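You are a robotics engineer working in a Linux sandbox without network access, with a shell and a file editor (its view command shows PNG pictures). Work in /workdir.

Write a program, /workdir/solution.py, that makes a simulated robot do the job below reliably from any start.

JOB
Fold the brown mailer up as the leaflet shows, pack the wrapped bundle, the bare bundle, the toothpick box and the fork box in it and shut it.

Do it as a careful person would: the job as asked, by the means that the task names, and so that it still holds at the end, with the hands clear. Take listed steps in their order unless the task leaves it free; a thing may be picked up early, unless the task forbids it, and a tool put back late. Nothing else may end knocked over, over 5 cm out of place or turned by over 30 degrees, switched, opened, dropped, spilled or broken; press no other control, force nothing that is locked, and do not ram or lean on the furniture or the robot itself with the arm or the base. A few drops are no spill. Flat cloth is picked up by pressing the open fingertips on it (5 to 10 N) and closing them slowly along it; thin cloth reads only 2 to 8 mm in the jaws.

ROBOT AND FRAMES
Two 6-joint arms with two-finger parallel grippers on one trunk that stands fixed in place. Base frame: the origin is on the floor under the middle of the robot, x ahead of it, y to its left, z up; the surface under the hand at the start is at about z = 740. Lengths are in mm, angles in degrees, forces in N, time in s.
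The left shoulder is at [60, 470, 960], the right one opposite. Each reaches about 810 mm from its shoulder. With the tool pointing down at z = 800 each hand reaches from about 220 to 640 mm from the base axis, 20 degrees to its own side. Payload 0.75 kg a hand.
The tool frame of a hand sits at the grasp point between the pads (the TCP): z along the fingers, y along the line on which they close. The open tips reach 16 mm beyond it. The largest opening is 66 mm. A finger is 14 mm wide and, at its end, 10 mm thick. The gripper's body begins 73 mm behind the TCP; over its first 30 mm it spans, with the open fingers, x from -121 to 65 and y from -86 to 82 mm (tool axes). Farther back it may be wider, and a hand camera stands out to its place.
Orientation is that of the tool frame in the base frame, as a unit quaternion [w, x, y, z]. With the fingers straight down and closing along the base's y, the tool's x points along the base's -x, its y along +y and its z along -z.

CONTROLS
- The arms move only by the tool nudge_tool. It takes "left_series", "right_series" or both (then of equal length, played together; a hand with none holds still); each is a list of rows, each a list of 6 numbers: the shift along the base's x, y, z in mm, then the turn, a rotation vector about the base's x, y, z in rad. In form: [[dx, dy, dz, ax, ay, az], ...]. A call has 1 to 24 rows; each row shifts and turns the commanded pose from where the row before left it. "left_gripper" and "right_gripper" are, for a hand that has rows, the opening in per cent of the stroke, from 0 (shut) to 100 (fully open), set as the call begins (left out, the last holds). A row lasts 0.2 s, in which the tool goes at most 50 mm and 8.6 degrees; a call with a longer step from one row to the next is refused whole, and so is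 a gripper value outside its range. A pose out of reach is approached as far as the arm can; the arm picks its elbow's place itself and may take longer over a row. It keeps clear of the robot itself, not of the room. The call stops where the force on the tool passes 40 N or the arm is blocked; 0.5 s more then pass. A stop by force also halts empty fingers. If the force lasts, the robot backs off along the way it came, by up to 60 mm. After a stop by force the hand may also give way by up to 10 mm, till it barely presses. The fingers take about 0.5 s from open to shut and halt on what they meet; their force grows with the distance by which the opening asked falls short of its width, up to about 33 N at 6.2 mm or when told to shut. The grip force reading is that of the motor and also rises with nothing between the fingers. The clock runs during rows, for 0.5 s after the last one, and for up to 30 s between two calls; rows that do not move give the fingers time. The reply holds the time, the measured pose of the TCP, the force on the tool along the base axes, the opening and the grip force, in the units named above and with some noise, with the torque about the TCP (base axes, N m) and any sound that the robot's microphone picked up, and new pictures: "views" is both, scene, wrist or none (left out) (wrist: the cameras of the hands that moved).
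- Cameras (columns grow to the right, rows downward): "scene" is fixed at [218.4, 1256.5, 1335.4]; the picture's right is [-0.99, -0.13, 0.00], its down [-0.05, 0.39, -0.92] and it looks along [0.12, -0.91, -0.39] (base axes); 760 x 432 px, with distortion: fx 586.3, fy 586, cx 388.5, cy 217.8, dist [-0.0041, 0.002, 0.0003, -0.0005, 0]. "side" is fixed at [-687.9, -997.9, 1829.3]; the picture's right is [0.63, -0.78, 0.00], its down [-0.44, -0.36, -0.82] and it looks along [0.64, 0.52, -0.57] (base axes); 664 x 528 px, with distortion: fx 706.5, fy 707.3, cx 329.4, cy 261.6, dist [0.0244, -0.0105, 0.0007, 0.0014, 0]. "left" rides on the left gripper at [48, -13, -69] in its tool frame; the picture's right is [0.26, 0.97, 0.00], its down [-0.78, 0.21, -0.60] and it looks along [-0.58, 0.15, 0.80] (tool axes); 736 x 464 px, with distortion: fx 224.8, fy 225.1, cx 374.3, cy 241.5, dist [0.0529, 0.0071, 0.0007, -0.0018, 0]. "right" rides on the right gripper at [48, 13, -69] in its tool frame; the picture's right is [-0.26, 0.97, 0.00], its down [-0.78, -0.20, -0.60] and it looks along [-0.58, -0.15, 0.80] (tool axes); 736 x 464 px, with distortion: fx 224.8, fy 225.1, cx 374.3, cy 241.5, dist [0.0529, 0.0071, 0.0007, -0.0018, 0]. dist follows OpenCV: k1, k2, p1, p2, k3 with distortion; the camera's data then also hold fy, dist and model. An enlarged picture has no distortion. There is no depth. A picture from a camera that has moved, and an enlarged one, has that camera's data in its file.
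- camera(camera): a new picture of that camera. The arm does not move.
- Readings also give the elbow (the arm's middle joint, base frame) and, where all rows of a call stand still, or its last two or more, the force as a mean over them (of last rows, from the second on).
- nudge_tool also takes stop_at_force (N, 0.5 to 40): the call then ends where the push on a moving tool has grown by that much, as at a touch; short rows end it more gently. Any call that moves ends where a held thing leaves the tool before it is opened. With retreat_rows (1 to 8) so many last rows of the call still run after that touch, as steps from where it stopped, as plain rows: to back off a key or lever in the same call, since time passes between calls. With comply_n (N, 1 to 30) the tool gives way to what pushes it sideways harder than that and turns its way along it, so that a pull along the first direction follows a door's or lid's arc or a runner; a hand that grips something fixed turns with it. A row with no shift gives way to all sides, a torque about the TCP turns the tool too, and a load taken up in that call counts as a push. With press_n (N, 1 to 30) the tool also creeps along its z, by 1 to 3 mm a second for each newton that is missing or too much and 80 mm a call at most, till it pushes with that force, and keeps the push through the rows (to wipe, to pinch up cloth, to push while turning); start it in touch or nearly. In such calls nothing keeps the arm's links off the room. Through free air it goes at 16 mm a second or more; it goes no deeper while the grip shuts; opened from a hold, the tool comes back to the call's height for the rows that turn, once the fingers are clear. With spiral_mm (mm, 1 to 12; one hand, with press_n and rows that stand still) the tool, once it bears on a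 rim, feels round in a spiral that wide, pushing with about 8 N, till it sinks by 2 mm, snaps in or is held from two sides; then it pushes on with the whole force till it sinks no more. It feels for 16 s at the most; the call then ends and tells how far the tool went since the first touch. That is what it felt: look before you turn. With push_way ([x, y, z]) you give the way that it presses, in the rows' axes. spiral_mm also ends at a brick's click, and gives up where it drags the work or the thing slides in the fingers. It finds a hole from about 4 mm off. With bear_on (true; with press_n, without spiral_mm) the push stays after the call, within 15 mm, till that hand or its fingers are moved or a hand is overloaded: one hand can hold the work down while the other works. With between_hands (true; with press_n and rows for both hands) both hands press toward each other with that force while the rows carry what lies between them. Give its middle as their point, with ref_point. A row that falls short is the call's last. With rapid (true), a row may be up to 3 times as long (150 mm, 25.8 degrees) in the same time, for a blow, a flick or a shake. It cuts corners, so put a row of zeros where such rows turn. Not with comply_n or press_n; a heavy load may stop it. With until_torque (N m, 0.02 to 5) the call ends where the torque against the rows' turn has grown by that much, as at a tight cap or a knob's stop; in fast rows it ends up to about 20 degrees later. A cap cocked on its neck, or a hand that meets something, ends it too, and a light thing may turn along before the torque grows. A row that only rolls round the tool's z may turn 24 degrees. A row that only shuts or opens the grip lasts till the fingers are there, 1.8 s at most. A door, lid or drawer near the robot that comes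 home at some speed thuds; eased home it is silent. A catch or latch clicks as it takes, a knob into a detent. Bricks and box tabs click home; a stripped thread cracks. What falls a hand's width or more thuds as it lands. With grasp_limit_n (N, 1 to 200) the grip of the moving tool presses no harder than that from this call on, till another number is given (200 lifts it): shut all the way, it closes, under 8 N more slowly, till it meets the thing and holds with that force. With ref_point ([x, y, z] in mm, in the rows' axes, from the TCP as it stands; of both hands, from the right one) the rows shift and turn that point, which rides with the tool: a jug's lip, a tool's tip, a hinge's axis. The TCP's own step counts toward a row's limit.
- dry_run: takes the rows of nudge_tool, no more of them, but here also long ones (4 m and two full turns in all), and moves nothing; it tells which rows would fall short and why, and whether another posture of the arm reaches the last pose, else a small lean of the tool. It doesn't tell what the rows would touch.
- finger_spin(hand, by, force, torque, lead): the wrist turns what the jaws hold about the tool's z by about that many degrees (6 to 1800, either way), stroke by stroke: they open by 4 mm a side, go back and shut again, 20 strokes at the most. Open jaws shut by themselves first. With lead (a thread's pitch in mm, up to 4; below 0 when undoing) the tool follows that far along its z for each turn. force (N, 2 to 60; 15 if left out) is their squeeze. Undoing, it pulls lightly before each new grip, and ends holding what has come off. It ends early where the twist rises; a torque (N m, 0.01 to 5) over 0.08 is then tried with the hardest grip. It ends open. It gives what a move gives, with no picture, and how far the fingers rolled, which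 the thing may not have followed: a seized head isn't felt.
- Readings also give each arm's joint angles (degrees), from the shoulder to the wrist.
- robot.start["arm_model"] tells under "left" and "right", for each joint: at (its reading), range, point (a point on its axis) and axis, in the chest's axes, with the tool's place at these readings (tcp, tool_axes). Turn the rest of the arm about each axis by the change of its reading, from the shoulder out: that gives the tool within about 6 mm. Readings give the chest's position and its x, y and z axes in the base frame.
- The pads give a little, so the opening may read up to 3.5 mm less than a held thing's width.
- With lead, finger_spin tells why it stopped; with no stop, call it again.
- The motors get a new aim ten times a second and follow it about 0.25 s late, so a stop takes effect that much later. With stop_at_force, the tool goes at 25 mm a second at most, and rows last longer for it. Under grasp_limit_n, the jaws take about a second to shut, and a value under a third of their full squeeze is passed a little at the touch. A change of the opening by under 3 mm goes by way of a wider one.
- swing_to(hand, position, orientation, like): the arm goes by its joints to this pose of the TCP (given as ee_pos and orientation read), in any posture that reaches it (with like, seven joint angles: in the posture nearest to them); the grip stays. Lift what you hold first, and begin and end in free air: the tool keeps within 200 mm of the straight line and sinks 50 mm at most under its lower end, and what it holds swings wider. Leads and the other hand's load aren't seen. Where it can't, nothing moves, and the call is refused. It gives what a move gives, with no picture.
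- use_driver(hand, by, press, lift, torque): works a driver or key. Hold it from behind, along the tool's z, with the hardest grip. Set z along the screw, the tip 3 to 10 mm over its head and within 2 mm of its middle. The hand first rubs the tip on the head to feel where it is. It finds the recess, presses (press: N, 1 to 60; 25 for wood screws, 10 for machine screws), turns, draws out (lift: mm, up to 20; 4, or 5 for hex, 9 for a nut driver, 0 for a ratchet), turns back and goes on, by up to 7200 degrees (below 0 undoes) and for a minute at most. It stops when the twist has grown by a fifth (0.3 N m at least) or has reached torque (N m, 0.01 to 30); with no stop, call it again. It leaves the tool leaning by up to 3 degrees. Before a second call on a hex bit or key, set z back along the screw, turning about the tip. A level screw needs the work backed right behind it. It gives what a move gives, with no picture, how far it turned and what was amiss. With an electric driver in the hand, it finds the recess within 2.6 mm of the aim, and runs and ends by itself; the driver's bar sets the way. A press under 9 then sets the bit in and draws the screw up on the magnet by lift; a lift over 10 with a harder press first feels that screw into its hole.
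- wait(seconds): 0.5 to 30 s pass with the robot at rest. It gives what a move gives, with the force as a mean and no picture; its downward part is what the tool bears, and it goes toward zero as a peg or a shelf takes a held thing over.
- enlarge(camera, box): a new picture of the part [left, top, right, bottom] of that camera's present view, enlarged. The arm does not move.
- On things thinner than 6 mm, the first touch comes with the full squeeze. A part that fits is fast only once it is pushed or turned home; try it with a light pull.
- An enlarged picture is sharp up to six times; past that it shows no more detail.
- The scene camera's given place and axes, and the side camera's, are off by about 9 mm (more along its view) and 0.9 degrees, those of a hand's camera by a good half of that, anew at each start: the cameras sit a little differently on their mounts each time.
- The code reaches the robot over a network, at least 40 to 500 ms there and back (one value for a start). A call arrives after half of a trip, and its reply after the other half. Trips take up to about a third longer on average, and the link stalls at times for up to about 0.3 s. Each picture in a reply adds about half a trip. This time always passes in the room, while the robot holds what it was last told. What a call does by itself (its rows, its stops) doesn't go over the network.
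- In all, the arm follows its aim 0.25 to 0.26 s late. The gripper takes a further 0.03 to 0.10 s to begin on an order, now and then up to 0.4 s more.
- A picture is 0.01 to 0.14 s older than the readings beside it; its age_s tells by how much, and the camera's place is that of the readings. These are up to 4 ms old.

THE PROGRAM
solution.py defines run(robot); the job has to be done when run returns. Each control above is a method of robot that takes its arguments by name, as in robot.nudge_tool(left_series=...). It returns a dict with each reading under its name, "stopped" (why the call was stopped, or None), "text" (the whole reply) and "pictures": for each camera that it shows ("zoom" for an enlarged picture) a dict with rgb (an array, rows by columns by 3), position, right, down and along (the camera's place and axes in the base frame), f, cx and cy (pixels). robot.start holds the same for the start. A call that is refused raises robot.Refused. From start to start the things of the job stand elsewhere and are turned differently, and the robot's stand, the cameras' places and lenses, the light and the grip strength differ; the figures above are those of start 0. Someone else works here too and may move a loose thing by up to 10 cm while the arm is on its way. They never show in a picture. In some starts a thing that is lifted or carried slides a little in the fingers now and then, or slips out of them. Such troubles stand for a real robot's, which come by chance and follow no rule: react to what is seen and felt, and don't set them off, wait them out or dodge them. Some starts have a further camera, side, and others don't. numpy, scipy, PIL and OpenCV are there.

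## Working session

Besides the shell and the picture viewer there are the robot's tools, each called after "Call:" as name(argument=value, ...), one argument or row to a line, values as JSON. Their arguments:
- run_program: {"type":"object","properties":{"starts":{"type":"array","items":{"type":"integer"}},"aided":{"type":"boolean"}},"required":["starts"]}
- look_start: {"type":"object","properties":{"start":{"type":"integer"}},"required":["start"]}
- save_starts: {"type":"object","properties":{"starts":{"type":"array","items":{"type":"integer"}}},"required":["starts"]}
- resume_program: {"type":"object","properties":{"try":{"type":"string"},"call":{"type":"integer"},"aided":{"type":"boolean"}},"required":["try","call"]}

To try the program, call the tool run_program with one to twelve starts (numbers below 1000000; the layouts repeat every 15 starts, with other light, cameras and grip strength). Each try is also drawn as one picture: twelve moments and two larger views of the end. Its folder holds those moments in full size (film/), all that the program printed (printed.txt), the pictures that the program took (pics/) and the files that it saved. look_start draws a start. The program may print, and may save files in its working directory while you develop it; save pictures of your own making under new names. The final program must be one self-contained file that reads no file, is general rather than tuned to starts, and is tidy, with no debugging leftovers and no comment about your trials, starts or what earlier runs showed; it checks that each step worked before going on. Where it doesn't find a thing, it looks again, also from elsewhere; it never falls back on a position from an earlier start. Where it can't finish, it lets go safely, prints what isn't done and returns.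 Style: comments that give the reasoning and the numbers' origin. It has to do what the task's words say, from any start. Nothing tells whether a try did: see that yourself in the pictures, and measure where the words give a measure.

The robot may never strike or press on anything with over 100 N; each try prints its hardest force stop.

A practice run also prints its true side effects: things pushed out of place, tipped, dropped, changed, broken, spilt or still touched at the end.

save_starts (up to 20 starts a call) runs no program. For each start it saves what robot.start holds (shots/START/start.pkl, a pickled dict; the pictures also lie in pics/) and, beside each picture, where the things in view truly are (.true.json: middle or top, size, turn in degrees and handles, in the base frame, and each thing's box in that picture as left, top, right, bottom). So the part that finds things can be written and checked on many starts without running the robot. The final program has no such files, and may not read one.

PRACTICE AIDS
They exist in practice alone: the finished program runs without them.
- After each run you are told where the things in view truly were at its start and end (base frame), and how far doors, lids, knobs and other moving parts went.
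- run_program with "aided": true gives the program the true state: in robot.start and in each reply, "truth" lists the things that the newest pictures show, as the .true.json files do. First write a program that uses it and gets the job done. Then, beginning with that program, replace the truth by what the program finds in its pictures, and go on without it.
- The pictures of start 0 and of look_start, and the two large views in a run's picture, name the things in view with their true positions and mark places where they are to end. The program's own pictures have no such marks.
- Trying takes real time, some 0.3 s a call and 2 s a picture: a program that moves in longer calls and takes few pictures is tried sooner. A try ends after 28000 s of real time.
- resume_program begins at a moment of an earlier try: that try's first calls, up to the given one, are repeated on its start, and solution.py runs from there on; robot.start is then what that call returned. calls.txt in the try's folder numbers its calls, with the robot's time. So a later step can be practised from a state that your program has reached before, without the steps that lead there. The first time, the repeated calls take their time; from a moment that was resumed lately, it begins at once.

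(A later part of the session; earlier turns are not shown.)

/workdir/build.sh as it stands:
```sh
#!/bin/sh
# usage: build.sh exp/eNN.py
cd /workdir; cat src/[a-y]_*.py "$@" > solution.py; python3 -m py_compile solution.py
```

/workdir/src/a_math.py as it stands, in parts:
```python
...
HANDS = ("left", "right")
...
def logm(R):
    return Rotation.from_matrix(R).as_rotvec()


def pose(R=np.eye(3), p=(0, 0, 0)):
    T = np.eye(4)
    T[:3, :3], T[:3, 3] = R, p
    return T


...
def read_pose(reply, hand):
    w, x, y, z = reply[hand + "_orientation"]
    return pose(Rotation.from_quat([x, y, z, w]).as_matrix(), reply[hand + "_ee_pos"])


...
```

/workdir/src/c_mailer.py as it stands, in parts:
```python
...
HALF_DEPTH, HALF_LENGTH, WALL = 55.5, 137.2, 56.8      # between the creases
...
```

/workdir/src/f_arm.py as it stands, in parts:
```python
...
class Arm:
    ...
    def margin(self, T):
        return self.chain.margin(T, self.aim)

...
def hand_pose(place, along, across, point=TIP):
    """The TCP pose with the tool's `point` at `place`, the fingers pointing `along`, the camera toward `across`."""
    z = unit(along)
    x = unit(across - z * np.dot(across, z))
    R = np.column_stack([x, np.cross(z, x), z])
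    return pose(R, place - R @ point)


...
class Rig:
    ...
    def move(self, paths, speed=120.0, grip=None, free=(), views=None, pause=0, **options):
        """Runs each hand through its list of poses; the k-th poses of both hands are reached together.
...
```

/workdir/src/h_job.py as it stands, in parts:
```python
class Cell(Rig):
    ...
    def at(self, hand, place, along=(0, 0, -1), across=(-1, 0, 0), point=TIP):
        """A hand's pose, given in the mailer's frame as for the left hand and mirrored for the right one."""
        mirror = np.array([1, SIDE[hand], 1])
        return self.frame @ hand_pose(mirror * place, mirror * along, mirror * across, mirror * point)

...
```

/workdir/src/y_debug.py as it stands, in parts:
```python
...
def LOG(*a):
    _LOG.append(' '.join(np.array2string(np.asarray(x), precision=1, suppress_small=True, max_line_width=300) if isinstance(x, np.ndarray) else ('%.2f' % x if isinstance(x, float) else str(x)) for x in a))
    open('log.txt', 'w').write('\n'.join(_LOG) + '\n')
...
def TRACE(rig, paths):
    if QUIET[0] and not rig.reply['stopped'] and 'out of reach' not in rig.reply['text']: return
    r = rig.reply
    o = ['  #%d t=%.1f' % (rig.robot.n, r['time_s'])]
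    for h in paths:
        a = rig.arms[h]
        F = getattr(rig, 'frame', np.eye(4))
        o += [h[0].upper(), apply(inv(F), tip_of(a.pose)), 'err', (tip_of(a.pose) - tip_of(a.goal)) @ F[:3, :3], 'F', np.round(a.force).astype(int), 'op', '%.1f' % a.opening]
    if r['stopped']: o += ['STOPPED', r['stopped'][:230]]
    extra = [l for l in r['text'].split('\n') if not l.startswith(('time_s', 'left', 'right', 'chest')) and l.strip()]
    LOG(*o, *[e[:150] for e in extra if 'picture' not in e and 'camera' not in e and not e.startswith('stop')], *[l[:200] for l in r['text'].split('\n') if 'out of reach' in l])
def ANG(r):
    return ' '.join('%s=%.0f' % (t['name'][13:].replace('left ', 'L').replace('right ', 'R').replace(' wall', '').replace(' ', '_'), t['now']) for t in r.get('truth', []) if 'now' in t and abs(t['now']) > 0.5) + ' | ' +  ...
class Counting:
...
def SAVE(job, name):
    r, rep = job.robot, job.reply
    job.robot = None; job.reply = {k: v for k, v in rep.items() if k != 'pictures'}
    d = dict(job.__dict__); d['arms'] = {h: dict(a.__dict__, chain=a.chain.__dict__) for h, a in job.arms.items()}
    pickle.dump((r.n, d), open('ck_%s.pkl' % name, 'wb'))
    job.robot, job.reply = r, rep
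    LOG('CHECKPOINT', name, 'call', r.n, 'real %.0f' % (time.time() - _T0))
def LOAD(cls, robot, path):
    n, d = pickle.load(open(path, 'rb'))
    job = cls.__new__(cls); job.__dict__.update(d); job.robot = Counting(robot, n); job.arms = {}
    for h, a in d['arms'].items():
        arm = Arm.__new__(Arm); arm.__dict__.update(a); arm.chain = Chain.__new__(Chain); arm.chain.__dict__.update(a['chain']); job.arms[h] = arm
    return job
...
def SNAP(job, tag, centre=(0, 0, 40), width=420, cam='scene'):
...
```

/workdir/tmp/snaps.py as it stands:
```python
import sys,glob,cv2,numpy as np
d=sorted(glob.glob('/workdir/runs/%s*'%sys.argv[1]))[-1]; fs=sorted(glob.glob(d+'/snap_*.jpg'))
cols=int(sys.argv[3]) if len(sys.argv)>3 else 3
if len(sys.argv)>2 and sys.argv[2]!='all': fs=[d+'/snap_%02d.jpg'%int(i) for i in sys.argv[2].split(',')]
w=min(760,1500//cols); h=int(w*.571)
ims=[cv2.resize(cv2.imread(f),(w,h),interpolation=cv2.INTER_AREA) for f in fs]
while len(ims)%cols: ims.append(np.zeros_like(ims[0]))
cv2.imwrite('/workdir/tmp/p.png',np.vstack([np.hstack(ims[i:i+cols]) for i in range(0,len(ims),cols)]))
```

```bash
cd /workdir; cat runs/011_start4/log.txt; python3 tmp/snaps.py 011 all 3
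```

```text
  #7 t=25.8 L [-0.  30.5 25.5] err [-0.   0.5  0.5] F [-6  9  4] op 0.0 R [   0.2 -267.9   24.5] err [ 0.2  1.1 -0.5] F [ 7  8 -7] op 0.0
  #8 t=27.1 L [ 2.  28.3 11.9] err [ 2.  -1.7  1.9] F [ 1 -1  4] op 0.0 R [  -0.2 -269.8    5.6] err [-0.2 -0.8  0.6] F [1 1 5] op 0.0
  #9 t=28.7 L [ 0.5 28.2  4. ] err [ 0.5 -1.8  3. ] F [-1  1  7] op 0.0 R [  -0.5 -270.6   -0. ] err [-0.5 -1.6 -0. ] F [-2 -3 10] op 0.0
  #10 t=30.4 R [   0.2 -262.6   -0. ] err [ 0.2 -2.6 -0.3] F [ -7 -10   4] op 0.0
SNAP 1 butt  | [379.0, 57.0, 741.0] yaw -99.0 tilt 0
  #12 t=32.5 R [   0.6 -243.4   29. ] err [0.6 1.9 0.1] F [1 3 4] op 0.0
SNAP 2 18 Router=1 | [379.0, 57.0, 741.0] yaw -99.0 tilt 0
CHECKPOINT a call 13 real 16
  #14 t=34.9 R [   0.8 -177.6   30.3] err [ 0.8 -0.1 -0.1] F [-1 -1 -7] op 0.0
SNAP 3 45 Router=1 | [379.0, 57.0, 741.0] yaw -99.0 tilt 0
  #16 t=36.6 R [   2.3 -202.8   15. ] err [ 2.3  2.2 -0. ] F [2 4 4] op 0.0
SNAP 4 back Router=1 | [379.0, 57.0, 741.0] yaw -99.0 tilt 0
  #18 t=39.5 R [   1.8 -141.6   44.2] err [ 1.8  0.5 -0.8] F [-6 -7  4] op 0.0
SNAP 5 90 Router=1 | [379.0, 57.0, 741.0] yaw -99.0 tilt 0
  #20 t=42.1 R [   1.4 -203.2   25.6] err [1.4 1.7 0.5] F [ 7  6 -8] op 0.0
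SNAP 6 back Router=1 | [379.0, 57.0, 741.0] yaw -99.0 tilt 0
SNAP 7 wait Router=1 | [379.0, 57.0, 741.0] yaw -99.0 tilt 0
```

View /workdir/tmp/p.png

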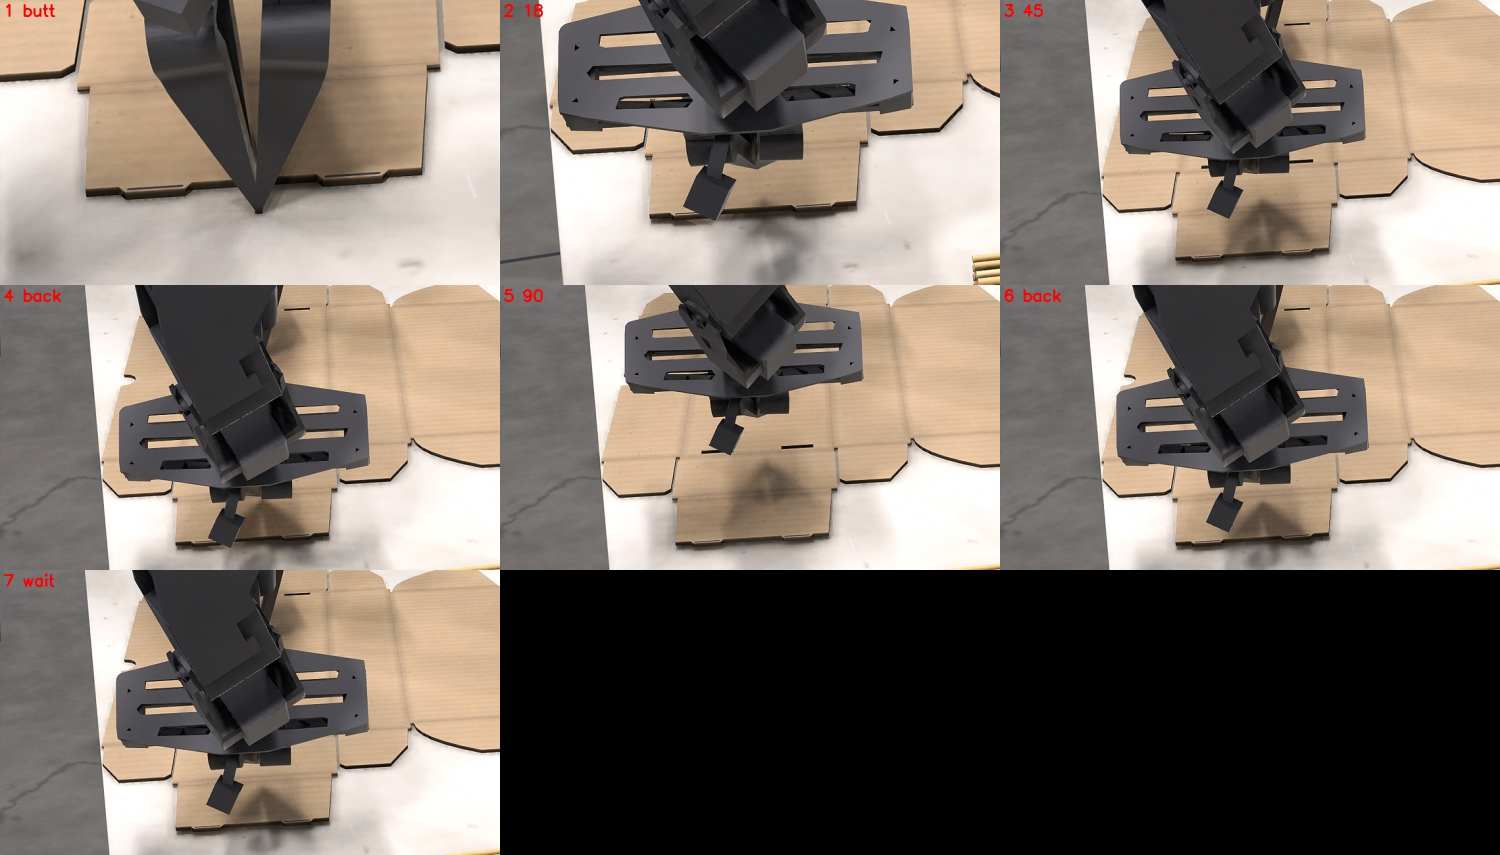

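```bash
cd /workdir; python3 - <<'E'
s=open('src/y_debug.py').read()
s=s.replace("'%s=%.0f' %","'%s=%.1f' %").replace("abs(t['now']) > 0.5","abs(t['now']) > 0.25")
s=s.replace("'%s yaw %s tilt %s' % (t['centre'], t['yaw'], t['tilt'])","'%d,%d,%d/%d/%d' % (*t['centre'], t['yaw']+90, t['tilt'])")
s=s.replace("    LOG(*o, *[e","    if 'truth' in r: o += [ANG(r)]\n    LOG(*o, *[e").replace(", 'op', '%.1f' % a.opening]","] + (['op', '%.1f' % a.opening] if a.opening > 0.3 else [])")
s=s.replace("precision=1, suppress_small=True, max_line_width=300)","precision=1, suppress_small=True, max_line_width=300, formatter={'float_kind': lambda v: '%.1f' % v, 'int_kind': str})")
open('src/y_debug.py','w').write(s)
E
cat > exp/e08.py <<'E'


def run(robot):
    j=LOAD(Cell,robot,'/workdir/runs/007_start4/ck_survey.pkl')
    R=j.arms['right']; E=np.array([-7,0,16.])
    lean=lambda d:(0,-np.sin(np.radians(d)),-np.cos(np.radians(d)))
    P=lambda y,z,d=0:j.at('right',(0,y,z),lean(d),(0,1,0),E)
    hold=lambda z:j.at('left',(0,30,z),(0.05,-0.15,-1),(-1,0,0))
    j.move({'left':hold(25),'right':P(262,25)},grip={'left':0,'right':0},free=HANDS)
    j.move({'left':hold(10),'right':P(262,5)},speed=40,free=HANDS)
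    j.move({'left':hold(0),'right':P(262,0)},speed=10)
    j.move({'right':P(252,0.3)},speed=10)
    SNAP(j,'butt',(0,-250,10),150)
    for z in range(2,22,2):
        j.move({'right':P(HALF_LENGTH+np.sqrt(114.8**2-z*z),z)},speed=10)
    SNAP(j,'up',(0,-250,10),150)
    j.move({'right':[P(265,20),P(265,5)]},speed=40)
    j.move({'right':P(262,0)},speed=10)
    j.move({'right':P(252,0.3)},speed=10)
    for z in range(3,32,3):
        j.move({'right':P(HALF_LENGTH+np.sqrt(114.8**2-z*z),z)},speed=15)
    SNAP(j,'up',(0,-250,10),150)
    SAVE(j,'a')
E
./build.sh exp/e08.py
```

```text
(no output)
```

Call:
resume_program(
  try="007_start4",
  call=6,
  aided=true,
)

```text
start 4: the program ran to its end; ended at 52 s after 30 calls; force stops 0; side effects: sample box is still touched; sample box right inner is still touched; picture: runs/012_start4/film.png
truly, at the start (base frame, mm): brown mailer middle [379.0, 57.0, 741.0], turned -99.0 degrees; wrapped bundle middle [453.0, 365.0, 750.0], turned -85.0 degrees; brown mailer inside top [383.0, 56.0, 743.0], turned -99.0 degrees; bare bundle middle [526.0, -305.0, 750.0], turned -96.0 degrees; toothpick box middle [355.0, 471.0, 750.0], turned -35.0 degrees; fork box middle [414.0, -402.0, 750.0], turned -6.0 degrees; brown mailer right wall top middle [347.0, -138.0, 741.0], turned to 0.0 degrees (shut 90.0, open 0.0); brown mailer right inner wall middle [342.0, -169.0, 741.0], turned to 0.0 degrees (shut 90.0, open 0.0); brown mailer right outer wall middle [352.0, -107.0, 741.0], turned to 0.0 degrees (shut 90.0, open 0.0); brown mailer left front ear middle [323.0, 226.0, 741.0], turned to -0.0 degrees (shut 90.0, open 0.0); brown mailer left outer wall middle [406.0, 221.0, 741.0], turned to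 0.0 degrees (shut 90.0, open 0.0); brown mailer right front ear middle [272.0, -86.0, 741.0], turned to -0.0 degrees (shut 90.0, open 0.0); brown mailer left wall top middle [411.0, 252.0, 741.0], turned to 0.0 degrees (shut 90.0, open 0.0); brown mailer left inner wall middle [416.0, 283.0, 741.0], turned to 0.0 degrees (shut 90.0, open 0.0); brown mailer right back ear middle [435.0, -113.0, 741.0], turned to 0.0 degrees (shut 90.0, open 0.0); brown mailer left back ear middle [486.0, 200.0, 741.0], turned to 0.0 degrees (shut 90.0, open 0.0)
truly, at the end (base frame, mm): brown mailer middle [380.0, 56.0, 741.0], turned -99.0 degrees; wrapped bundle middle [453.0, 365.0, 750.0], turned -85.0 degrees; brown mailer inside top [384.0, 56.0, 743.0], turned -99.0 degrees; bare bundle middle [526.0, -305.0, 750.0], turned -96.0 degrees; toothpick box middle [355.0, 471.0, 750.0], turned -35.0 degrees; fork box middle [414.0, -402.0, 750.0], turned -6.0 degrees; brown mailer right inner wall middle [343.0, -167.0, 764.0], turned to 5.6 degrees (shut 90.0, open 0.0); brown mailer right wall top middle [348.0, -138.0, 752.0], turned to 6.3 degrees (shut 90.0, open 0.0); brown mailer front wall middle [297.0, 70.0, 742.0], turned to 0.0 degrees (shut 90.0, open 0.0); brown mailer back wall middle [463.0, 43.0, 741.0], turned to 0.0 degrees (shut 90.0, open 0.0); brown mailer right outer wall middle [353.0, -107.0, 747.0], turned to 10.1 degrees (shut 90.0, open 0.0); brown mailer left outer wall middle [407.0, 220.0, 741.0], turned to 0.0 degrees (shut 90.0, open 0.0); brown mailer right back ear middle [435.0, -113.0, 742.0], turned to 0.0 degrees (shut 90.0, open 0.0); brown mailer right front ear middle [272.0, -86.0, 742.0], turned to 0.0 degrees (shut 90.0, open 0.0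); brown mailer left front ear middle [324.0, 226.0, 742.0], turned to 0.0 degrees (shut 90.0, open 0.0); brown mailer left back ear middle [487.0, 199.0, 741.0], turned to 0.0 degrees (shut 90.0, open 0.0)
truly, parts that move: brown mailer right wall top turns from 90 (shut) to 0 (open) degrees: 0 at the start, 0 to 6.3 on the way, 6.3 at the end; brown mailer right inner wall turns from 90 (shut) to 0 (open) degrees: 0 at the start, 0 to 5.6 on the way, 5.6 at the end; brown mailer right outer wall turns from 90 (shut) to 0 (open) degrees: 0 at the start, 0 to 10.1 on the way, 10.1 at the end; brown mailer left front ear turns from 90 (shut) to 0 (open) degrees: -0 at the start, -0 to -0 on the way, 0 at the end; brown mailer left outer wall turns from 90 (shut) to 0 (open) degrees: 0 at the start, 0 to 0 on the way, 0 at the end; brown mailer right front ear turns from 90 (shut) to 0 (open) degrees: -0 at the start, -0 to -0 on the way, 0 at the end; brown mailer left wall top turns from 90 (shut) to 0 (open) degrees: 0 at the start, 0 to 0 on the way, 0 at the end; brown mailer left inner wall turns from 90 (shut) to 0 (open) degrees: 0 at the start, 0 to 0 on the way, 0 at the end
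```

```bash
cd /workdir; cat runs/012_start4/log.txt
```

```text
  #7 t=25.7 L [-0.4 30.7 25.1] err [-0.4 0.7 0.1] F [-6 10 4] R [-0.1 -268.2 25.2] err [-0.1 0.8 0.2] F [7 8 -6]  | 379,57,741/-9/0
  #8 t=27.0 L [1.6 28.6 11.6] err [1.6 -1.4 1.6] F [0 -1 4] R [0.6 -269.6 5.0] err [0.6 -0.6 0.0] F [2 2 5]  | 379,57,741/-9/0
  #9 t=28.6 L [0.3 28.2 3.9] err [0.3 -1.8 3.9] F [-3 4 8] R [0.6 -269.3 -0.1] err [0.6 -0.3 -0.1] F [1 1 7]  | 379,57,741/-9/0
  #10 t=30.3 R [0.6 -262.3 -0.0] err [0.6 -3.3 -0.3] F [-8 -11 6]  | 379,57,741/-9/0
SNAP 1 butt  | 379,57,741/-9/0
  #12 t=31.4 R [0.6 -262.4 0.4] err [0.6 -3.4 -1.6] F [0 -3 -6]  | 379,57,741/-9/0
  #13 t=32.2 R [0.5 -262.5 2.0] err [0.5 -3.5 -2.0] F [3 0 -8] Router=0.9 | 379,57,741/-9/0
  #14 t=33.0 R [0.5 -262.4 4.0] err [0.5 -3.5 -2.0] F [3 -1 -9] Rwall_top=0.3 Router=1.8 | 379,57,741/-9/0
  #15 t=33.9 R [0.9 -262.6 5.9] err [0.9 -3.8 -2.1] F [1 -3 -9] Rinner=0.4 Rwall_top=0.7 Router=2.3 | 379,57,741/-9/0
  #16 t=34.8 R [0.7 -262.3 7.8] err [0.7 -3.7 -2.2] F [1 -3 -8] Rinner=0.9 Rwall_top=1.2 Router=2.4 | 379,57,741/-9/0
  #17 t=35.6 R [-0.4 -260.2 10.9] err [-0.4 -1.8 -1.1] F [0 -1 -7] Rinner=1.2 Rwall_top=1.3 Router=0.7 | 379,57,741/-9/0
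  #18 t=36.4 R [-0.3 -258.6 13.2] err [-0.3 -0.5 -0.8] F [-1 0 -8] Rinner=1.2 Rwall_top=1.3 Router=0.7 | 379,57,741/-9/0
  #19 t=37.3 R [-0.2 -258.4 15.0] err [-0.2 -0.5 -1.0] F [0 -1 -8] Rinner=1.2 Rwall_top=1.3 Router=0.7 | 379,57,741/-9/0
  #20 t=38.1 R [-0.3 -258.3 17.1] err [-0.3 -0.8 -0.9] F [0 -1 -8] Rinner=1.2 Rwall_top=1.3 Router=0.7 | 379,57,741/-9/0
  #21 t=39.0 R [-0.3 -257.8 19.1] err [-0.3 -0.5 -0.9] F [0 -1 -8] Rinner=1.2 Rwall_top=1.3 Router=0.7 | 379,57,741/-9/0
SNAP 2 up Rinner=1.2 Rwall_top=1.3 Router=0.7 | 379,57,741/-9/0
  #23 t=40.6 R [0.4 -270.9 5.0] err [0.4 1.1 -0.0] F [1 2 5] Rinner=1.2 Rwall_top=1.3 Router=0.7 | 379,57,741/-9/0
  #24 t=41.9 R [0.9 -268.6 -0.2] err [0.9 0.4 -0.2] F [-6 -8 8] Rinner=1.2 Rwall_top=1.3 Router=0.7 | 379,56,741/-9/0
  #25 t=43.5 R [1.3 -262.5 0.0] err [1.3 -3.5 -0.3] F [-7 -12 8] Rinner=1.2 Rwall_top=1.3 Router=0.7 | 380,56,741/-9/0
  #26 t=44.5 R [0.6 -262.9 0.9] err [0.6 -4.0 -2.1] F [2 -3 -7] Rinner=1.2 Rwall_top=1.3 Router=1.1 | 380,56,741/-9/0
  #27 t=45.4 R [0.7 -262.6 2.8] err [0.7 -3.7 -3.2] F [2 -3 -8] Rinner=1.2 Rwall_top=1.3 Router=2.1 | 380,56,741/-9/0
  #28 t=46.2 R [0.8 -262.6 6.1] err [0.8 -3.9 -2.9] F [2 -3 -9] Rinner=1.4 Rwall_top=1.7 Router=3.2 | 380,56,741/-9/0
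  #29 t=47.1 R [0.8 -262.3 8.9] err [0.8 -3.9 -3.1] F [2 -3 -9] Rinner=2.1 Rwall_top=2.5 Router=3.9 | 380,56,741/-9/0
  #30 t=47.9 R [0.6 -261.8 12.5] err [0.6 -3.8 -2.5] F [0 -4 -8] Rinner=2.7 Rwall_top=3.2 Router=5.0 | 380,56,741/-9/0
  #31 t=48.8 R [0.6 -261.3 15.9] err [0.6 -3.7 -2.1] F [1 -4 -8] Rinner=3.5 Rwall_top=4.0 Router=6.0 | 380,56,741/-9/0
  #32 t=49.6 R [0.4 -260.7 19.0] err [0.4 -3.6 -2.0] F [1 -3 -7] Rinner=3.9 Rwall_top=4.5 Router=7.1 | 380,56,741/-9/0
  #33 t=50.5 R [0.4 -260.1 21.2] err [0.4 -3.6 -2.8] F [0 -4 -8] Rinner=4.6 Rwall_top=5.2 Router=7.4 | 380,56,741/-9/0
  #34 t=51.3 R [0.3 -259.3 24.8] err [0.3 -3.5 -2.2] F [0 -4 -8] Rinner=5.0 Rwall_top=5.6 Router=8.8 | 380,56,741/-9/0
  #35 t=52.2 R [0.3 -258.4 28.5] err [0.3 -3.4 -1.5] F [0 -3 -9] Rinner=5.5 Rwall_top=6.2 Router=10.1 | 380,56,741/-9/0
SNAP 3 up Rinner=5.5 Rwall_top=6.3 Router=10.1 | 380,56,741/-9/0
CHECKPOINT a call 36 real 42
```

```bash
cd /workdir
cat > exp/e09.py <<'E'


def run(robot):
    j=LOAD(Cell,robot,'/workdir/runs/012_start4/ck_a.pkl')
    R=j.arms['right']; E=np.array([-7,0,16.])
    lean=lambda d:(0,-np.sin(np.radians(d)),-np.cos(np.radians(d)))
    P=lambda y,z,d=0:j.at('right',(0,y,z),lean(d),(0,1,0),E)
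    def arc(a,r,d=0): return P(HALF_LENGTH+r*np.cos(np.radians(a)),r*np.sin(np.radians(a)),d)
    j.move({'right':[arc(a,r) for a,r in ((20,114.3),(25,114),(30,113.5))]},speed=20)
    j.move({'right':[arc(29,125)]},speed=40)
    j.robot.wait(seconds=3)
    j.move({'right':[P(270,40,45)]})
    SNAP(j,'rel',(0,-200,30),300)
    j.move({'right':[P(270,14,50)]},speed=60)
    j.move({'right':[P(240,14,50)]},speed=40)
    j.move({'right':[P(200,14,50)]},speed=40)
    SNAP(j,'under',(0,-200,30),300)
    for a in (45,70,90,110,130):
        j.move({'right':[arc(b,45,50) for b in np.linspace(20,a,6)]},speed=60)
        SNAP(j,str(a),(0,-150,50),400)
        j.move({'right':[arc(b,45,50) for b in np.linspace(a,20,6)]},speed=60)
        LOG('   wait',ANG(j.robot.wait(seconds=10)))
    SNAP(j,'end',(0,-150,50),400)
E
./build.sh exp/e09.py
```

```text
(no output)
```

Call:
resume_program(
  try="012_start4",
  call=36,
  aided=true,
)

```text
start 4: the program ran to its end; ended at 144 s after 30 calls; force stops 1, the hardest at 40 N; side effects: sample box is still touched; sample box right inner is still touched; picture: runs/013_start4/film.png
truly, at the start (base frame, mm): brown mailer middle [379.0, 57.0, 741.0], turned -99.0 degrees; wrapped bundle middle [453.0, 365.0, 750.0], turned -85.0 degrees; brown mailer inside top [383.0, 56.0, 743.0], turned -99.0 degrees; bare bundle middle [526.0, -305.0, 750.0], turned -96.0 degrees; toothpick box middle [355.0, 471.0, 750.0], turned -35.0 degrees; fork box middle [414.0, -402.0, 750.0], turned -6.0 degrees; brown mailer right wall top middle [347.0, -138.0, 741.0], turned to 0.0 degrees (shut 90.0, open 0.0); brown mailer right inner wall middle [342.0, -169.0, 741.0], turned to 0.0 degrees (shut 90.0, open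 0.0); brown mailer right outer wall middle [352.0, -107.0, 741.0], turned to 0.0 degrees (shut 90.0, open 0.0); brown mailer left front ear middle [323.0, 226.0, 741.0], turned to -0.0 degrees (shut 90.0, open 0.0); brown mailer left outer wall middle [406.0, 221.0, 741.0], turned to 0.0 degrees (shut 90.0, open 0.0); brown mailer right front ear middle [272.0, -86.0, 741.0], turned to -0.0 degrees (shut 90.0, open 0.0); brown mailer left wall top middle [411.0, 252.0, 741.0], turned to 0.0 degrees (shut 90.0, open 0.0); brown mailer left inner wall middle [416.0, 283.0, 741.0], turned to 0.0 degrees (shut 90.0, open 0.0); brown mailer right back ear middle [435.0, -113.0, 741.0], turned to 0.0 degrees (shut 90.0, open 0.0); brown mailer left back ear middle [486.0, 200.0, 741.0], turned to 0.0 degrees (shut 90.0, open 0.0)
truly, at the end (base frame, mm): brown mailer middle [389.0, 80.0, 741.0], turned -99.0 degrees; wrapped bundle middle [453.0, 365.0, 750.0], turned -85.0 degrees; brown mailer inside top [393.0, 80.0, 743.0], turned -99.0 degrees; bare bundle middle [526.0, -305.0, 750.0], turned -96.0 degrees; toothpick box middle [355.0, 471.0, 750.0], turned -35.0 degrees; fork box middle [414.0, -402.0, 750.0], turned -6.0 degrees; brown mailer right inner wall middle [354.0, -146.0, 741.0], turned to 0.3 degrees (shut 90.0, open 0.0); brown mailer right wall top middle [359.0, -115.0, 741.0], turned to -0.3 degrees (shut 90.0, open 0.0); brown mailer right outer wall middle [364.0, -84.0, 742.0], turned to 0.0 degrees (shut 90.0, open 0.0); brown mailer front wall middle [306.0, 93.0, 742.0], turned to 0.1 degrees (shut 90.0, open 0.0); brown mailer back wall middle [472.0, 67.0, 742.0], turned to 0.0 degrees (shut 90.0, open 0.0); brown mailer right front ear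 middle [283.0, -63.0, 742.0], turned to 0.0 degrees (shut 90.0, open 0.0); brown mailer right back ear middle [447.0, -89.0, 742.0], turned to 0.0 degrees (shut 90.0, open 0.0); brown mailer left outer wall middle [415.0, 244.0, 742.0], turned to 0.2 degrees (shut 90.0, open 0.0); brown mailer left front ear middle [332.0, 250.0, 742.0], turned to 0.0 degrees (shut 90.0, open 0.0); brown mailer lid middle [554.0, 55.0, 742.0], turned to -0.0 degrees (shut 90.0, open 0.0)
truly, parts that move: brown mailer right wall top turns from 90 (shut) to 0 (open) degrees: 0 at the start, -1.6 to 12.4 on the way, -0.3 at the end; brown mailer right inner wall turns from 90 (shut) to 0 (open) degrees: 0 at the start, -1.2 to 11.3 on the way, 0.3 at the end; brown mailer right outer wall turns from 90 (shut) to 0 (open) degrees: 0 at the start, 0 to 19.1 on the way, 0 at the end; brown mailer left front ear turns from 90 (shut) to 0 (open) degrees: -0 at the start, -0 to -0 on the way, 0 at the end; brown mailer left outer wall turns from 90 (shut) to 0 (open) degrees: 0 at the start, 0 to 0.3 on the way, 0.2 at the end; brown mailer right front ear turns from 90 (shut) to 0 (open) degrees: -0 at the start, -0 to -0 on the way, 0 at the end; brown mailer left wall top turns from 90 (shut) to 0 (open) degrees: 0 at the start, 0 to 0 on the way, 0 at the end; brown mailer left inner wall turns from 90 (shut) to 0 (open) degrees: 0 at the start, 0 to 0 on the way, 0 at the end
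```

```bash
cd /workdir; cat runs/013_start4/log.txt; python3 tmp/snaps.py 013 all 4
```

```text
  #37 t=54.4 R [1.1 -245.8 55.9] err [1.1 -3.3 -0.9] F [1 -5 -8] Rinner=11.3 Rwall_top=12.4 Router=19.1 | 380,56,741/-9/0
  #38 t=55.5 R [-0.4 -253.6 59.7] err [-0.4 -0.0 -0.9] F [7 10 -5] Rinner=-0.6 Rwall_top=-1.0 Router=2.5 | 380,56,741/-9/0
  #40 t=61.7 R [2.2 -273.5 35.4] err [2.2 1.5 0.4] F [3 2 5] Rinner=-0.6 Rwall_top=-1.0 Router=2.5 | 380,56,741/-9/0
SNAP 1 rel Rinner=-0.6 Rwall_top=-1.0 Router=2.5 | 380,56,741/-9/0
  #42 t=63.2 R [1.3 -274.6 8.6] err [1.3 -0.1 -0.1] F [-6 -2 7] Rinner=-0.6 Rwall_top=-1.0 Router=2.5 | 380,56,741/-9/0
  #43 t=64.7 R [3.4 -250.2 5.4] err [3.4 -5.7 -3.3] F [-7 -11 9] Rinner=-1.2 Rwall_top=-1.6 Router=1.4 | 382,59,741/-9/0
  #44 t=66.2 R [9.1 -225.7 7.9] err [9.1 -21.2 -0.7] F [6 4 -2] STOPPED stopped in row 5 (right hand): the force on the tool passed its limit at 40 N (the readings are from after the stop); the commanded pose is now the measured one Rinner=0.3 Rwall_top=-0.3 Louter=0.3 | 389,79,741/-9/0
SNAP 2 under Rinner=0.3 Rwall_top=-0.3 Louter=0.3 | 389,79,741/-9/0
  #46 t=68.9 R [-3.6 -180.2 22.9] err [-3.6 -6.7 -3.5] F [0 -2 -9] Rinner=0.3 Rwall_top=-0.3 Router=2.4 | 389,80,741/-9/0
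SNAP 3 45 Rinner=0.3 Rwall_top=-0.3 Router=2.4 | 389,80,741/-9/0
  #48 t=71.0 R [-1.9 -188.0 8.3] err [-1.9 -4.0 -1.7] F [2 3 5] Rwall_top=-0.3 | 389,80,741/-9/0
   wait Rinner=0.3 Rwall_top=-0.3 | 389,80,741/-9/0
  #50 t=83.4 R [-3.4 -163.9 34.7] err [-3.4 -6.8 -2.2] F [-1 -2 -8] Rwall_top=-0.3 Rinner=0.3 Router=2.5 | 389,80,741/-9/0
SNAP 4 70 Rwall_top=-0.3 Rinner=0.3 Router=2.5 | 389,80,741/-9/0
  #52 t=85.5 R [-2.1 -188.5 8.8] err [-2.1 -4.5 -1.3] F [2 2 5] Rinner=0.3 Rwall_top=-0.3 Router=0.3 | 389,80,741/-9/0
   wait Rinner=0.3 Rwall_top=-0.3 | 389,80,741/-9/0
  #54 t=98.0 R [-2.8 -148.3 37.6] err [-2.8 -6.6 -2.1] F [-6 -5 5] Rwall_top=-0.3 Router=2.6 Rinner=0.3 | 389,80,741/-9/0
SNAP 5 90 Rwall_top=-0.3 Router=2.6 Rinner=0.3 | 389,80,741/-9/0
  #56 t=100.0 R [-2.6 -188.9 8.6] err [-2.6 -4.9 -1.5] F [2 2 5] Rwall_top=-0.3 | 389,80,741/-9/0
   wait Rinner=0.3 Rwall_top=-0.3 | 389,80,741/-9/0
  #58 t=113.6 R [-3.4 -132.9 33.3] err [-3.4 -6.6 -3.6] F [-6 -7 4] Router=2.5 Rwall_top=-0.3 Rinner=0.3 | 389,80,741/-9/0
SNAP 6 110 Router=2.5 Rwall_top=-0.3 Rinner=0.3 | 389,80,741/-9/0
  #60 t=116.7 R [-2.1 -188.6 8.5] err [-2.1 -4.6 -1.5] F [2 2 5] Rwall_top=-0.3 | 389,80,741/-9/0
   wait Rinner=0.3 Rwall_top=-0.3 | 389,80,741/-9/0
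  #62 t=130.2 R [-3.0 -119.1 26.7] err [-3.0 -6.4 -2.4] F [-6 -8 6] Router=2.5 Rwall_top=-0.3 Rinner=0.3 | 389,80,741/-9/0
SNAP 7 130 Router=2.5 Rwall_top=-0.3 Rinner=0.3 | 389,80,741/-9/0
  #64 t=133.3 R [-2.2 -188.2 8.3] err [-2.2 -4.2 -1.8] F [2 2 5] Rwall_top=-0.3 | 389,80,741/-9/0
   wait Rinner=0.3 Rwall_top=-0.3 | 389,80,741/-9/0
SNAP 8 end Rinner=0.3 Rwall_top=-0.3 | 389,80,741/-9/0
```

View /workdir/tmp/p.png

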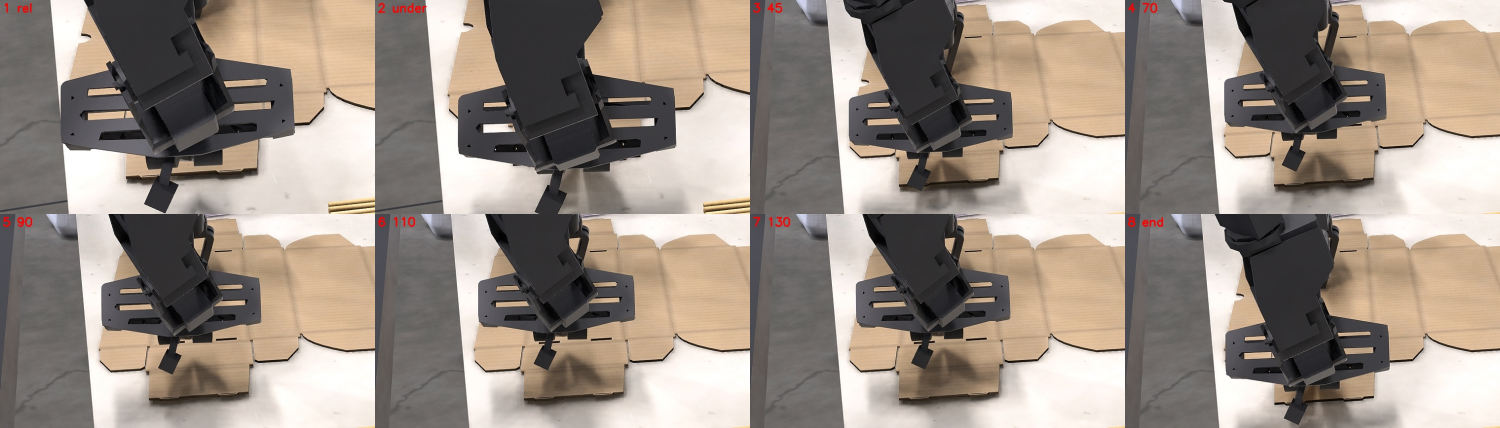

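```bash
cd /workdir
cat > exp/e10.py <<'E'


def run(robot):
    j=LOAD(Cell,robot,'/workdir/runs/007_start4/ck_survey.pkl')
    R=j.arms['right']; R.offset*=0
    first=[1]
    def ok(T):
        A=read_pose(j.reply,'right'); up=pose(p=(60,0,120))@T
        rows=[[*(b[:3,3]-a[:3,3]),*logm(b[:3,:3]@a[:3,:3].T)] for a,b in ((A,up),(up,T))]
        r=robot.dry_run(right_series=rows)
        if first[0] or ('short' in r['text'] and first[0]==0): LOG(r['text'],[k for k in r]); first[0]=0 if first[0] else None
        return 'short by' not in r['text'], r['text']
    for name,ac in (('cam-x',(-1,0,0)),('cam-y',(0,-1,0)),('cam+y',(0,1,0)),('diag',(-1,-1,0))):
        for lean in (0,20,40):
          for z in (740,790):
            lo,hi=150,390
            while hi-lo>4:
                m=(lo+hi)/2; good,t=ok(hand_pose((m,-60,z),(np.tan(np.radians(lean)),0,-1),ac))
                if good: hi=m
                else: lo=m; why=t
            LOG(name,lean,z,'min x',hi,why[why.find('(row'):][:70])
E
./build.sh exp/e10.py
```

```text
(no output)
```

Call:
resume_program(
  try="007_start4",
  call=6,
)

```text
start 4: the program ran to its end; ended at 40 s after 144 calls; force stops 0; side effects: none; picture: runs/014_start4/film.png
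truly, at the start (base frame, mm): brown mailer middle [379.0, 57.0, 741.0], turned -99.0 degrees; wrapped bundle middle [453.0, 365.0, 750.0], turned -85.0 degrees; brown mailer inside top [383.0, 56.0, 743.0], turned -99.0 degrees; bare bundle middle [526.0, -305.0, 750.0], turned -96.0 degrees; toothpick box middle [355.0, 471.0, 750.0], turned -35.0 degrees; fork box middle [414.0, -402.0, 750.0], turned -6.0 degrees; brown mailer right wall top middle [347.0, -138.0, 741.0], turned to 0.0 degrees (shut 90.0, open 0.0); brown mailer right inner wall middle [342.0, -169.0, 741.0], turned to 0.0 degrees (shut 90.0, open 0.0); brown mailer right outer wall middle [352.0, -107.0, 741.0], turned to 0.0 degrees (shut 90.0, open 0.0); brown mailer left front ear middle [323.0, 226.0, 741.0], turned to -0.0 degrees (shut 90.0, open 0.0); brown mailer left outer wall middle [406.0, 221.0, 741.0], turned to 0.0 degrees (shut 90.0, open 0.0); brown mailer right front ear middle [272.0, -86.0, 741.0], turned to -0.0 degrees (shut 90.0, open 0.0); brown mailer left wall top middle [411.0, 252.0, 741.0], turned to 0.0 degrees (shut 90.0, open 0.0); brown mailer left inner wall middle [416.0, 283.0, 741.0], turned to 0.0 degrees (shut 90.0, open 0.0); brown mailer right back ear middle [435.0, -113.0, 741.0], turned to 0.0 degrees (shut 90.0, open 0.0); brown mailer left back ear middle [486.0, 200.0, 741.0], turned to 0.0 degrees (shut 90.0, open 0.0)
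truly, at the end (base frame, mm): brown mailer middle [379.0, 57.0, 741.0], turned -99.0 degrees; wrapped bundle middle [453.0, 365.0, 750.0], turned -85.0 degrees; brown mailer inside top [383.0, 56.0, 743.0], turned -99.0 degrees; bare bundle middle [526.0, -305.0, 750.0], turned -96.0 degrees; toothpick box middle [355.0, 471.0, 750.0], turned -35.0 degrees; fork box middle [414.0, -402.0, 750.0], turned -6.0 degrees; brown mailer left outer wall middle [406.0, 221.0, 741.0], turned to 0.0 degrees (shut 90.0, open 0.0); brown mailer right outer wall middle [352.0, -107.0, 741.0], turned to 0.0 degrees (shut 90.0, open 0.0); brown mailer left front ear middle [323.0, 226.0, 741.0], turned to -0.0 degrees (shut 90.0, open 0.0); brown mailer right front ear middle [272.0, -86.0, 741.0], turned to -0.0 degrees (shut 90.0, open 0.0); brown mailer left wall top middle [411.0, 252.0, 741.0], turned to 0.0 degrees (shut 90.0, open 0.0); brown mailer right wall top middle [347.0, -138.0, 741.0], turned to 0.0 degrees (shut 90.0, open 0.0); brown mailer left inner wall middle [416.0, 283.0, 741.0], turned to 0.0 degrees (shut 90.0, open 0.0); brown mailer right inner wall middle [342.0, -169.0, 741.0], turned to 0.0 degrees (shut 90.0, open 0.0); brown mailer left back ear middle [486.0, 200.0, 741.0], turned to 0.0 degrees (shut 90.0, open 0.0); brown mailer right back ear middle [435.0, -113.0, 741.0], turned to 0.0 degrees (shut 90.0, open 0.0)
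truly, parts that move: brown mailer right wall top turns from 90 (shut) to 0 (open) degrees: 0 at the start, 0 to 0 on the way, 0 at the end; brown mailer right inner wall turns from 90 (shut) to 0 (open) degrees: 0 at the start, 0 to 0 on the way, 0 at the end; brown mailer right outer wall turns from 90 (shut) to 0 (open) degrees: 0 at the start, 0 to 0 on the way, 0 at the end; brown mailer left front ear turns from 90 (shut) to 0 (open) degrees: -0 at the start, -0 to -0 on the way, -0 at the end; brown mailer left outer wall turns from 90 (shut) to 0 (open) degrees: 0 at the start, 0 to 0 on the way, 0 at the end; brown mailer right front ear turns from 90 (shut) to 0 (open) degrees: -0 at the start, -0 to -0 on the way, -0 at the end; brown mailer left wall top turns from 90 (shut) to 0 (open) degrees: 0 at the start, 0 to 0 on the way, 0 at the end; brown mailer left inner wall turns from 90 (shut) to 0 (open) degrees: 0 at the start, 0 to 0 on the way, 0 at the end
```

```bash
cd /workdir; cut -c1-700 runs/014_start4/log.txt
```

```text
every row is in reach ['stopped', 'text', 'every row is in reach', 'pictures']
right hand would fall short: row 2 (row 2: the arm would meet the robot's body; short by 6.0 mm and 0.0 degrees; no clear posture reaches the last pose from here; it does with the tool turned by [-11.0, 11.0, 0.0] degrees about the base axes) ['stopped', 'text', 'right hand would fall short', 'pictures']
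cam-x 0 740 min x 232.50 (row 2: the arm would meet the robot's body; short by 4.0 mm and 0.0 d
cam-x 0 790 min x 191.25 (row 2: the arm would meet the robot's body; short by 4.0 mm and 0.0 d
cam-x 20 740 min x 270.00 (row 2: the arm would meet the robot's body; short by 7.0 mm and 0.0 d
cam-x 20 790 min x 202.50 (row 2: the arm would meet the robot's body; short by 7.0 mm and 0.0 d
cam-x 40 740 min x 288.75 (row 2: the arm would meet the robot's body; short by 7.0 mm and 0.0 d
cam-x 40 790 min x 288.75 (row 2: the arm would meet the robot's body; short by 6.0 mm and 0.0 d
cam-y 0 740 min x 247.50 (row 2: the arm would meet the robot's body; short by 4.0 mm and 0.0 d
cam-y 0 790 min x 228.75 (row 2: the arm would meet the robot's body; short by 4.0 mm and 0.0 d
cam-y 20 740 min x 292.50 (row 2: the arm would meet the robot's body; short by 8.0 mm and 0.0 d
cam-y 20 790 min x 251.25 (row 2: the arm would meet the robot's body; short by 4.0 mm and 0.0 d
cam-y 40 740 min x 322.50 (row 2: the arm would meet the robot's body; short by 8.0 mm and 0.0 d
cam-y 40 790 min x 311.25 (row 2: the arm would meet the robot's body; short by 6.0 mm and 0.0 d
cam+y 0 740 min x 255.00 (row 2: the arm would meet the robot's body; short by 4.0 mm and 0.0 d
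cam+y 0 790 min x 232.50 (row 2: the arm would meet the robot's body; short by 6.0 mm and 0.0 d
cam+y 20 740 min x 315.00 (row 2: joint 6 at its end (1 is at the shoulder); short by 12.0 mm an
cam+y 20 790 min x 288.75 (row 2: joint 6 at its end (1 is at the shoulder); short by 10.0 mm an
cam+y 40 740 min x 390 (row 2: joint 6 at its end (1 is at the shoulder); short by 131.0 mm a
cam+y 40 790 min x 390 (row 2: joint 6 at its end (1 is at the shoulder); short by 107.0 mm a
diag 0 740 min x 236.25 (row 2: the arm would meet the robot's body; short by 6.0 mm and 0.0 d
diag 0 790 min x 225.00 (row 2: the arm would meet the robot's body; short by 4.0 mm and 0.0 d
diag 20 740 min x 281.25 (row 2: the arm would meet the robot's body; short by 7.0 mm and 0.0 d
diag 20 790 min x 251.25 (row 2: the arm would meet the robot's body; short by 6.0 mm and 0.0 d
diag 40 740 min x 322.50 (row 2: the arm would meet the robot's body; short by 5.0 mm and 0.0 d
diag 40 790 min x 300.00 (row 2: the arm would meet the robot's body; short by 5.0 mm and 0.0 d
```

```bash
cd /workdir
cat > exp/e11.py <<'E'


def run(robot):
    j=LOAD(Cell,robot,'/workdir/runs/007_start4/ck_survey.pkl')
    E=np.array([-7,0,16.])
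    P=lambda x,z:j.at('left',(x,25,z),(0,0,-1),(-1,0,0),E)
    hold=lambda z:j.at('right',(35,-25,z),(0,-0.7,-1),(-1,0,0),(0,9.5,16))
    LOG(j.arms['right'].margin(hold(3)),j.arms['left'].margin(P(-120,0)))
    j.move({'left':P(-120,40),'right':hold(30)},grip={'left':0,'right':0},free=HANDS)
    j.move({'left':P(-120,5),'right':hold(10)},speed=40,free=HANDS)
    j.move({'left':P(-119,0),'right':hold(0)},speed=10)
    SNAP(j,'down',(-20,0,60),450)
    def arc(a,r): return P(-HALF_DEPTH-r*np.cos(np.radians(a)),r*np.sin(np.radians(a)))
    j.move({'left':P(-109,0.3)},speed=10)
    j.move({'left':P(-109,6)},speed=10)
    j.move({'left':[P(-117,6),P(-117,0)]},speed=15)
    j.move({'left':P(-109,0.3)},speed=10)
    for A in ((4,8,12),(16,20,25),(30,35,40),(45,50)):
        j.move({'left':[arc(a,53.5) for a in A]},speed=15)
    SNAP(j,'50',(-60,0,40),350)
    SAVE(j,'a')
    for x in (-80,-66,-57,-48,-40,-30):
        j.move({'left':P(x,41)},speed=30)
        j.move({'left':P(max(x-30,-112),41)},speed=30)
    LOG('   wait',ANG(j.robot.wait(seconds=20)))
    SNAP(j,'end',(-60,0,40),350)
    SAVE(j,'b')
E
./build.sh exp/e11.py
```

```text
(no output)
```

Call:
resume_program(
  try="007_start4",
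  call=6,
  aided=true,
)

```text
start 4: the program ran to its end; ended at 82 s after 27 calls; force stops 0; side effects: sample box is still touched; picture: runs/015_start4/film.png
truly, at the start (base frame, mm): brown mailer middle [379.0, 57.0, 741.0], turned -99.0 degrees; wrapped bundle middle [453.0, 365.0, 750.0], turned -85.0 degrees; brown mailer inside top [383.0, 56.0, 743.0], turned -99.0 degrees; bare bundle middle [526.0, -305.0, 750.0], turned -96.0 degrees; toothpick box middle [355.0, 471.0, 750.0], turned -35.0 degrees; fork box middle [414.0, -402.0, 750.0], turned -6.0 degrees; brown mailer right wall top middle [347.0, -138.0, 741.0], turned to 0.0 degrees (shut 90.0, open 0.0); brown mailer right inner wall middle [342.0, -169.0, 741.0], turned to 0.0 degrees (shut 90.0, open 0.0); brown mailer right outer wall middle [352.0, -107.0, 741.0], turned to 0.0 degrees (shut 90.0, open 0.0); brown mailer left front ear middle [323.0, 226.0, 741.0], turned to -0.0 degrees (shut 90.0, open 0.0); brown mailer left outer wall middle [406.0, 221.0, 741.0], turned to 0.0 degrees (shut 90.0, open 0.0); brown mailer right front ear middle [272.0, -86.0, 741.0], turned to -0.0 degrees (shut 90.0, open 0.0); brown mailer left wall top middle [411.0, 252.0, 741.0], turned to 0.0 degrees (shut 90.0, open 0.0); brown mailer left inner wall middle [416.0, 283.0, 741.0], turned to 0.0 degrees (shut 90.0, open 0.0); brown mailer right back ear middle [435.0, -113.0, 741.0], turned to 0.0 degrees (shut 90.0, open 0.0); brown mailer left back ear middle [486.0, 200.0, 741.0], turned to 0.0 degrees (shut 90.0, open 0.0)
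truly, at the end (base frame, mm): brown mailer middle [392.0, 71.0, 741.0], turned -103.0 degrees; wrapped bundle middle [453.0, 365.0, 750.0], turned -85.0 degrees; brown mailer inside top [396.0, 70.0, 743.0], turned -103.0 degrees; bare bundle middle [526.0, -305.0, 750.0], turned -96.0 degrees; toothpick box middle [355.0, 471.0, 750.0], turned -35.0 degrees; fork box middle [414.0, -402.0, 750.0], turned -6.0 degrees; brown mailer back wall middle [474.0, 51.0, 741.0], turned to 0.0 degrees (shut 90.0, open 0.0); brown mailer front wall middle [310.0, 90.0, 742.0], turned to 0.1 degrees (shut 90.0, open 0.0); brown mailer lid middle [554.0, 32.0, 742.0], turned to -0.0 degrees (shut 90.0, open 0.0); brown mailer left back ear middle [509.0, 206.0, 742.0], turned to 0.0 degrees (shut 90.0, open 0.0); brown mailer left front ear middle [348.0, 244.0, 742.0], turned to -0.0 degrees (shut 90.0, open 0.0); brown mailer left outer wall middle [430.0, 232.0, 742.0], turned to 0.0 degrees (shut 90.0, open 0.0); brown mailer right back ear middle [436.0, -103.0, 742.0], turned to 0.0 degrees (shut 90.0, open 0.0); brown mailer right front ear middle [275.0, -65.0, 742.0], turned to -0.0 degrees (shut 90.0, open 0.0); brown mailer right outer wall middle [354.0, -91.0, 741.0], turned to 0.0 degrees (shut 90.0, open 0.0); brown mailer left lid wing middle [589.0, 175.0, 742.0], turned to 0.0 degrees (shut 90.0, open 0.0)
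truly, parts that move: brown mailer right wall top turns from 90 (shut) to 0 (open) degrees: 0 at the start, 0 to 0 on the way, 0 at the end; brown mailer right inner wall turns from 90 (shut) to 0 (open) degrees: 0 at the start, 0 to 0 on the way, 0 at the end; brown mailer right outer wall turns from 90 (shut) to 0 (open) degrees: 0 at the start, 0 to 0 on the way, 0 at the end; brown mailer left front ear turns from 90 (shut) to 0 (open) degrees: -0 at the start, -0 to -0 on the way, -0 at the end; brown mailer left outer wall turns from 90 (shut) to 0 (open) degrees: 0 at the start, 0 to 0 on the way, 0 at the end; brown mailer right front ear turns from 90 (shut) to 0 (open) degrees: -0 at the start, -0 to -0 on the way, -0 at the end; brown mailer left wall top turns from 90 (shut) to 0 (open) degrees: 0 at the start, 0 to 0 on the way, -0 at the end; brown mailer left inner wall turns from 90 (shut) to 0 (open) degrees: 0 at the start, 0 to 0 on the way, 0 at the end
```

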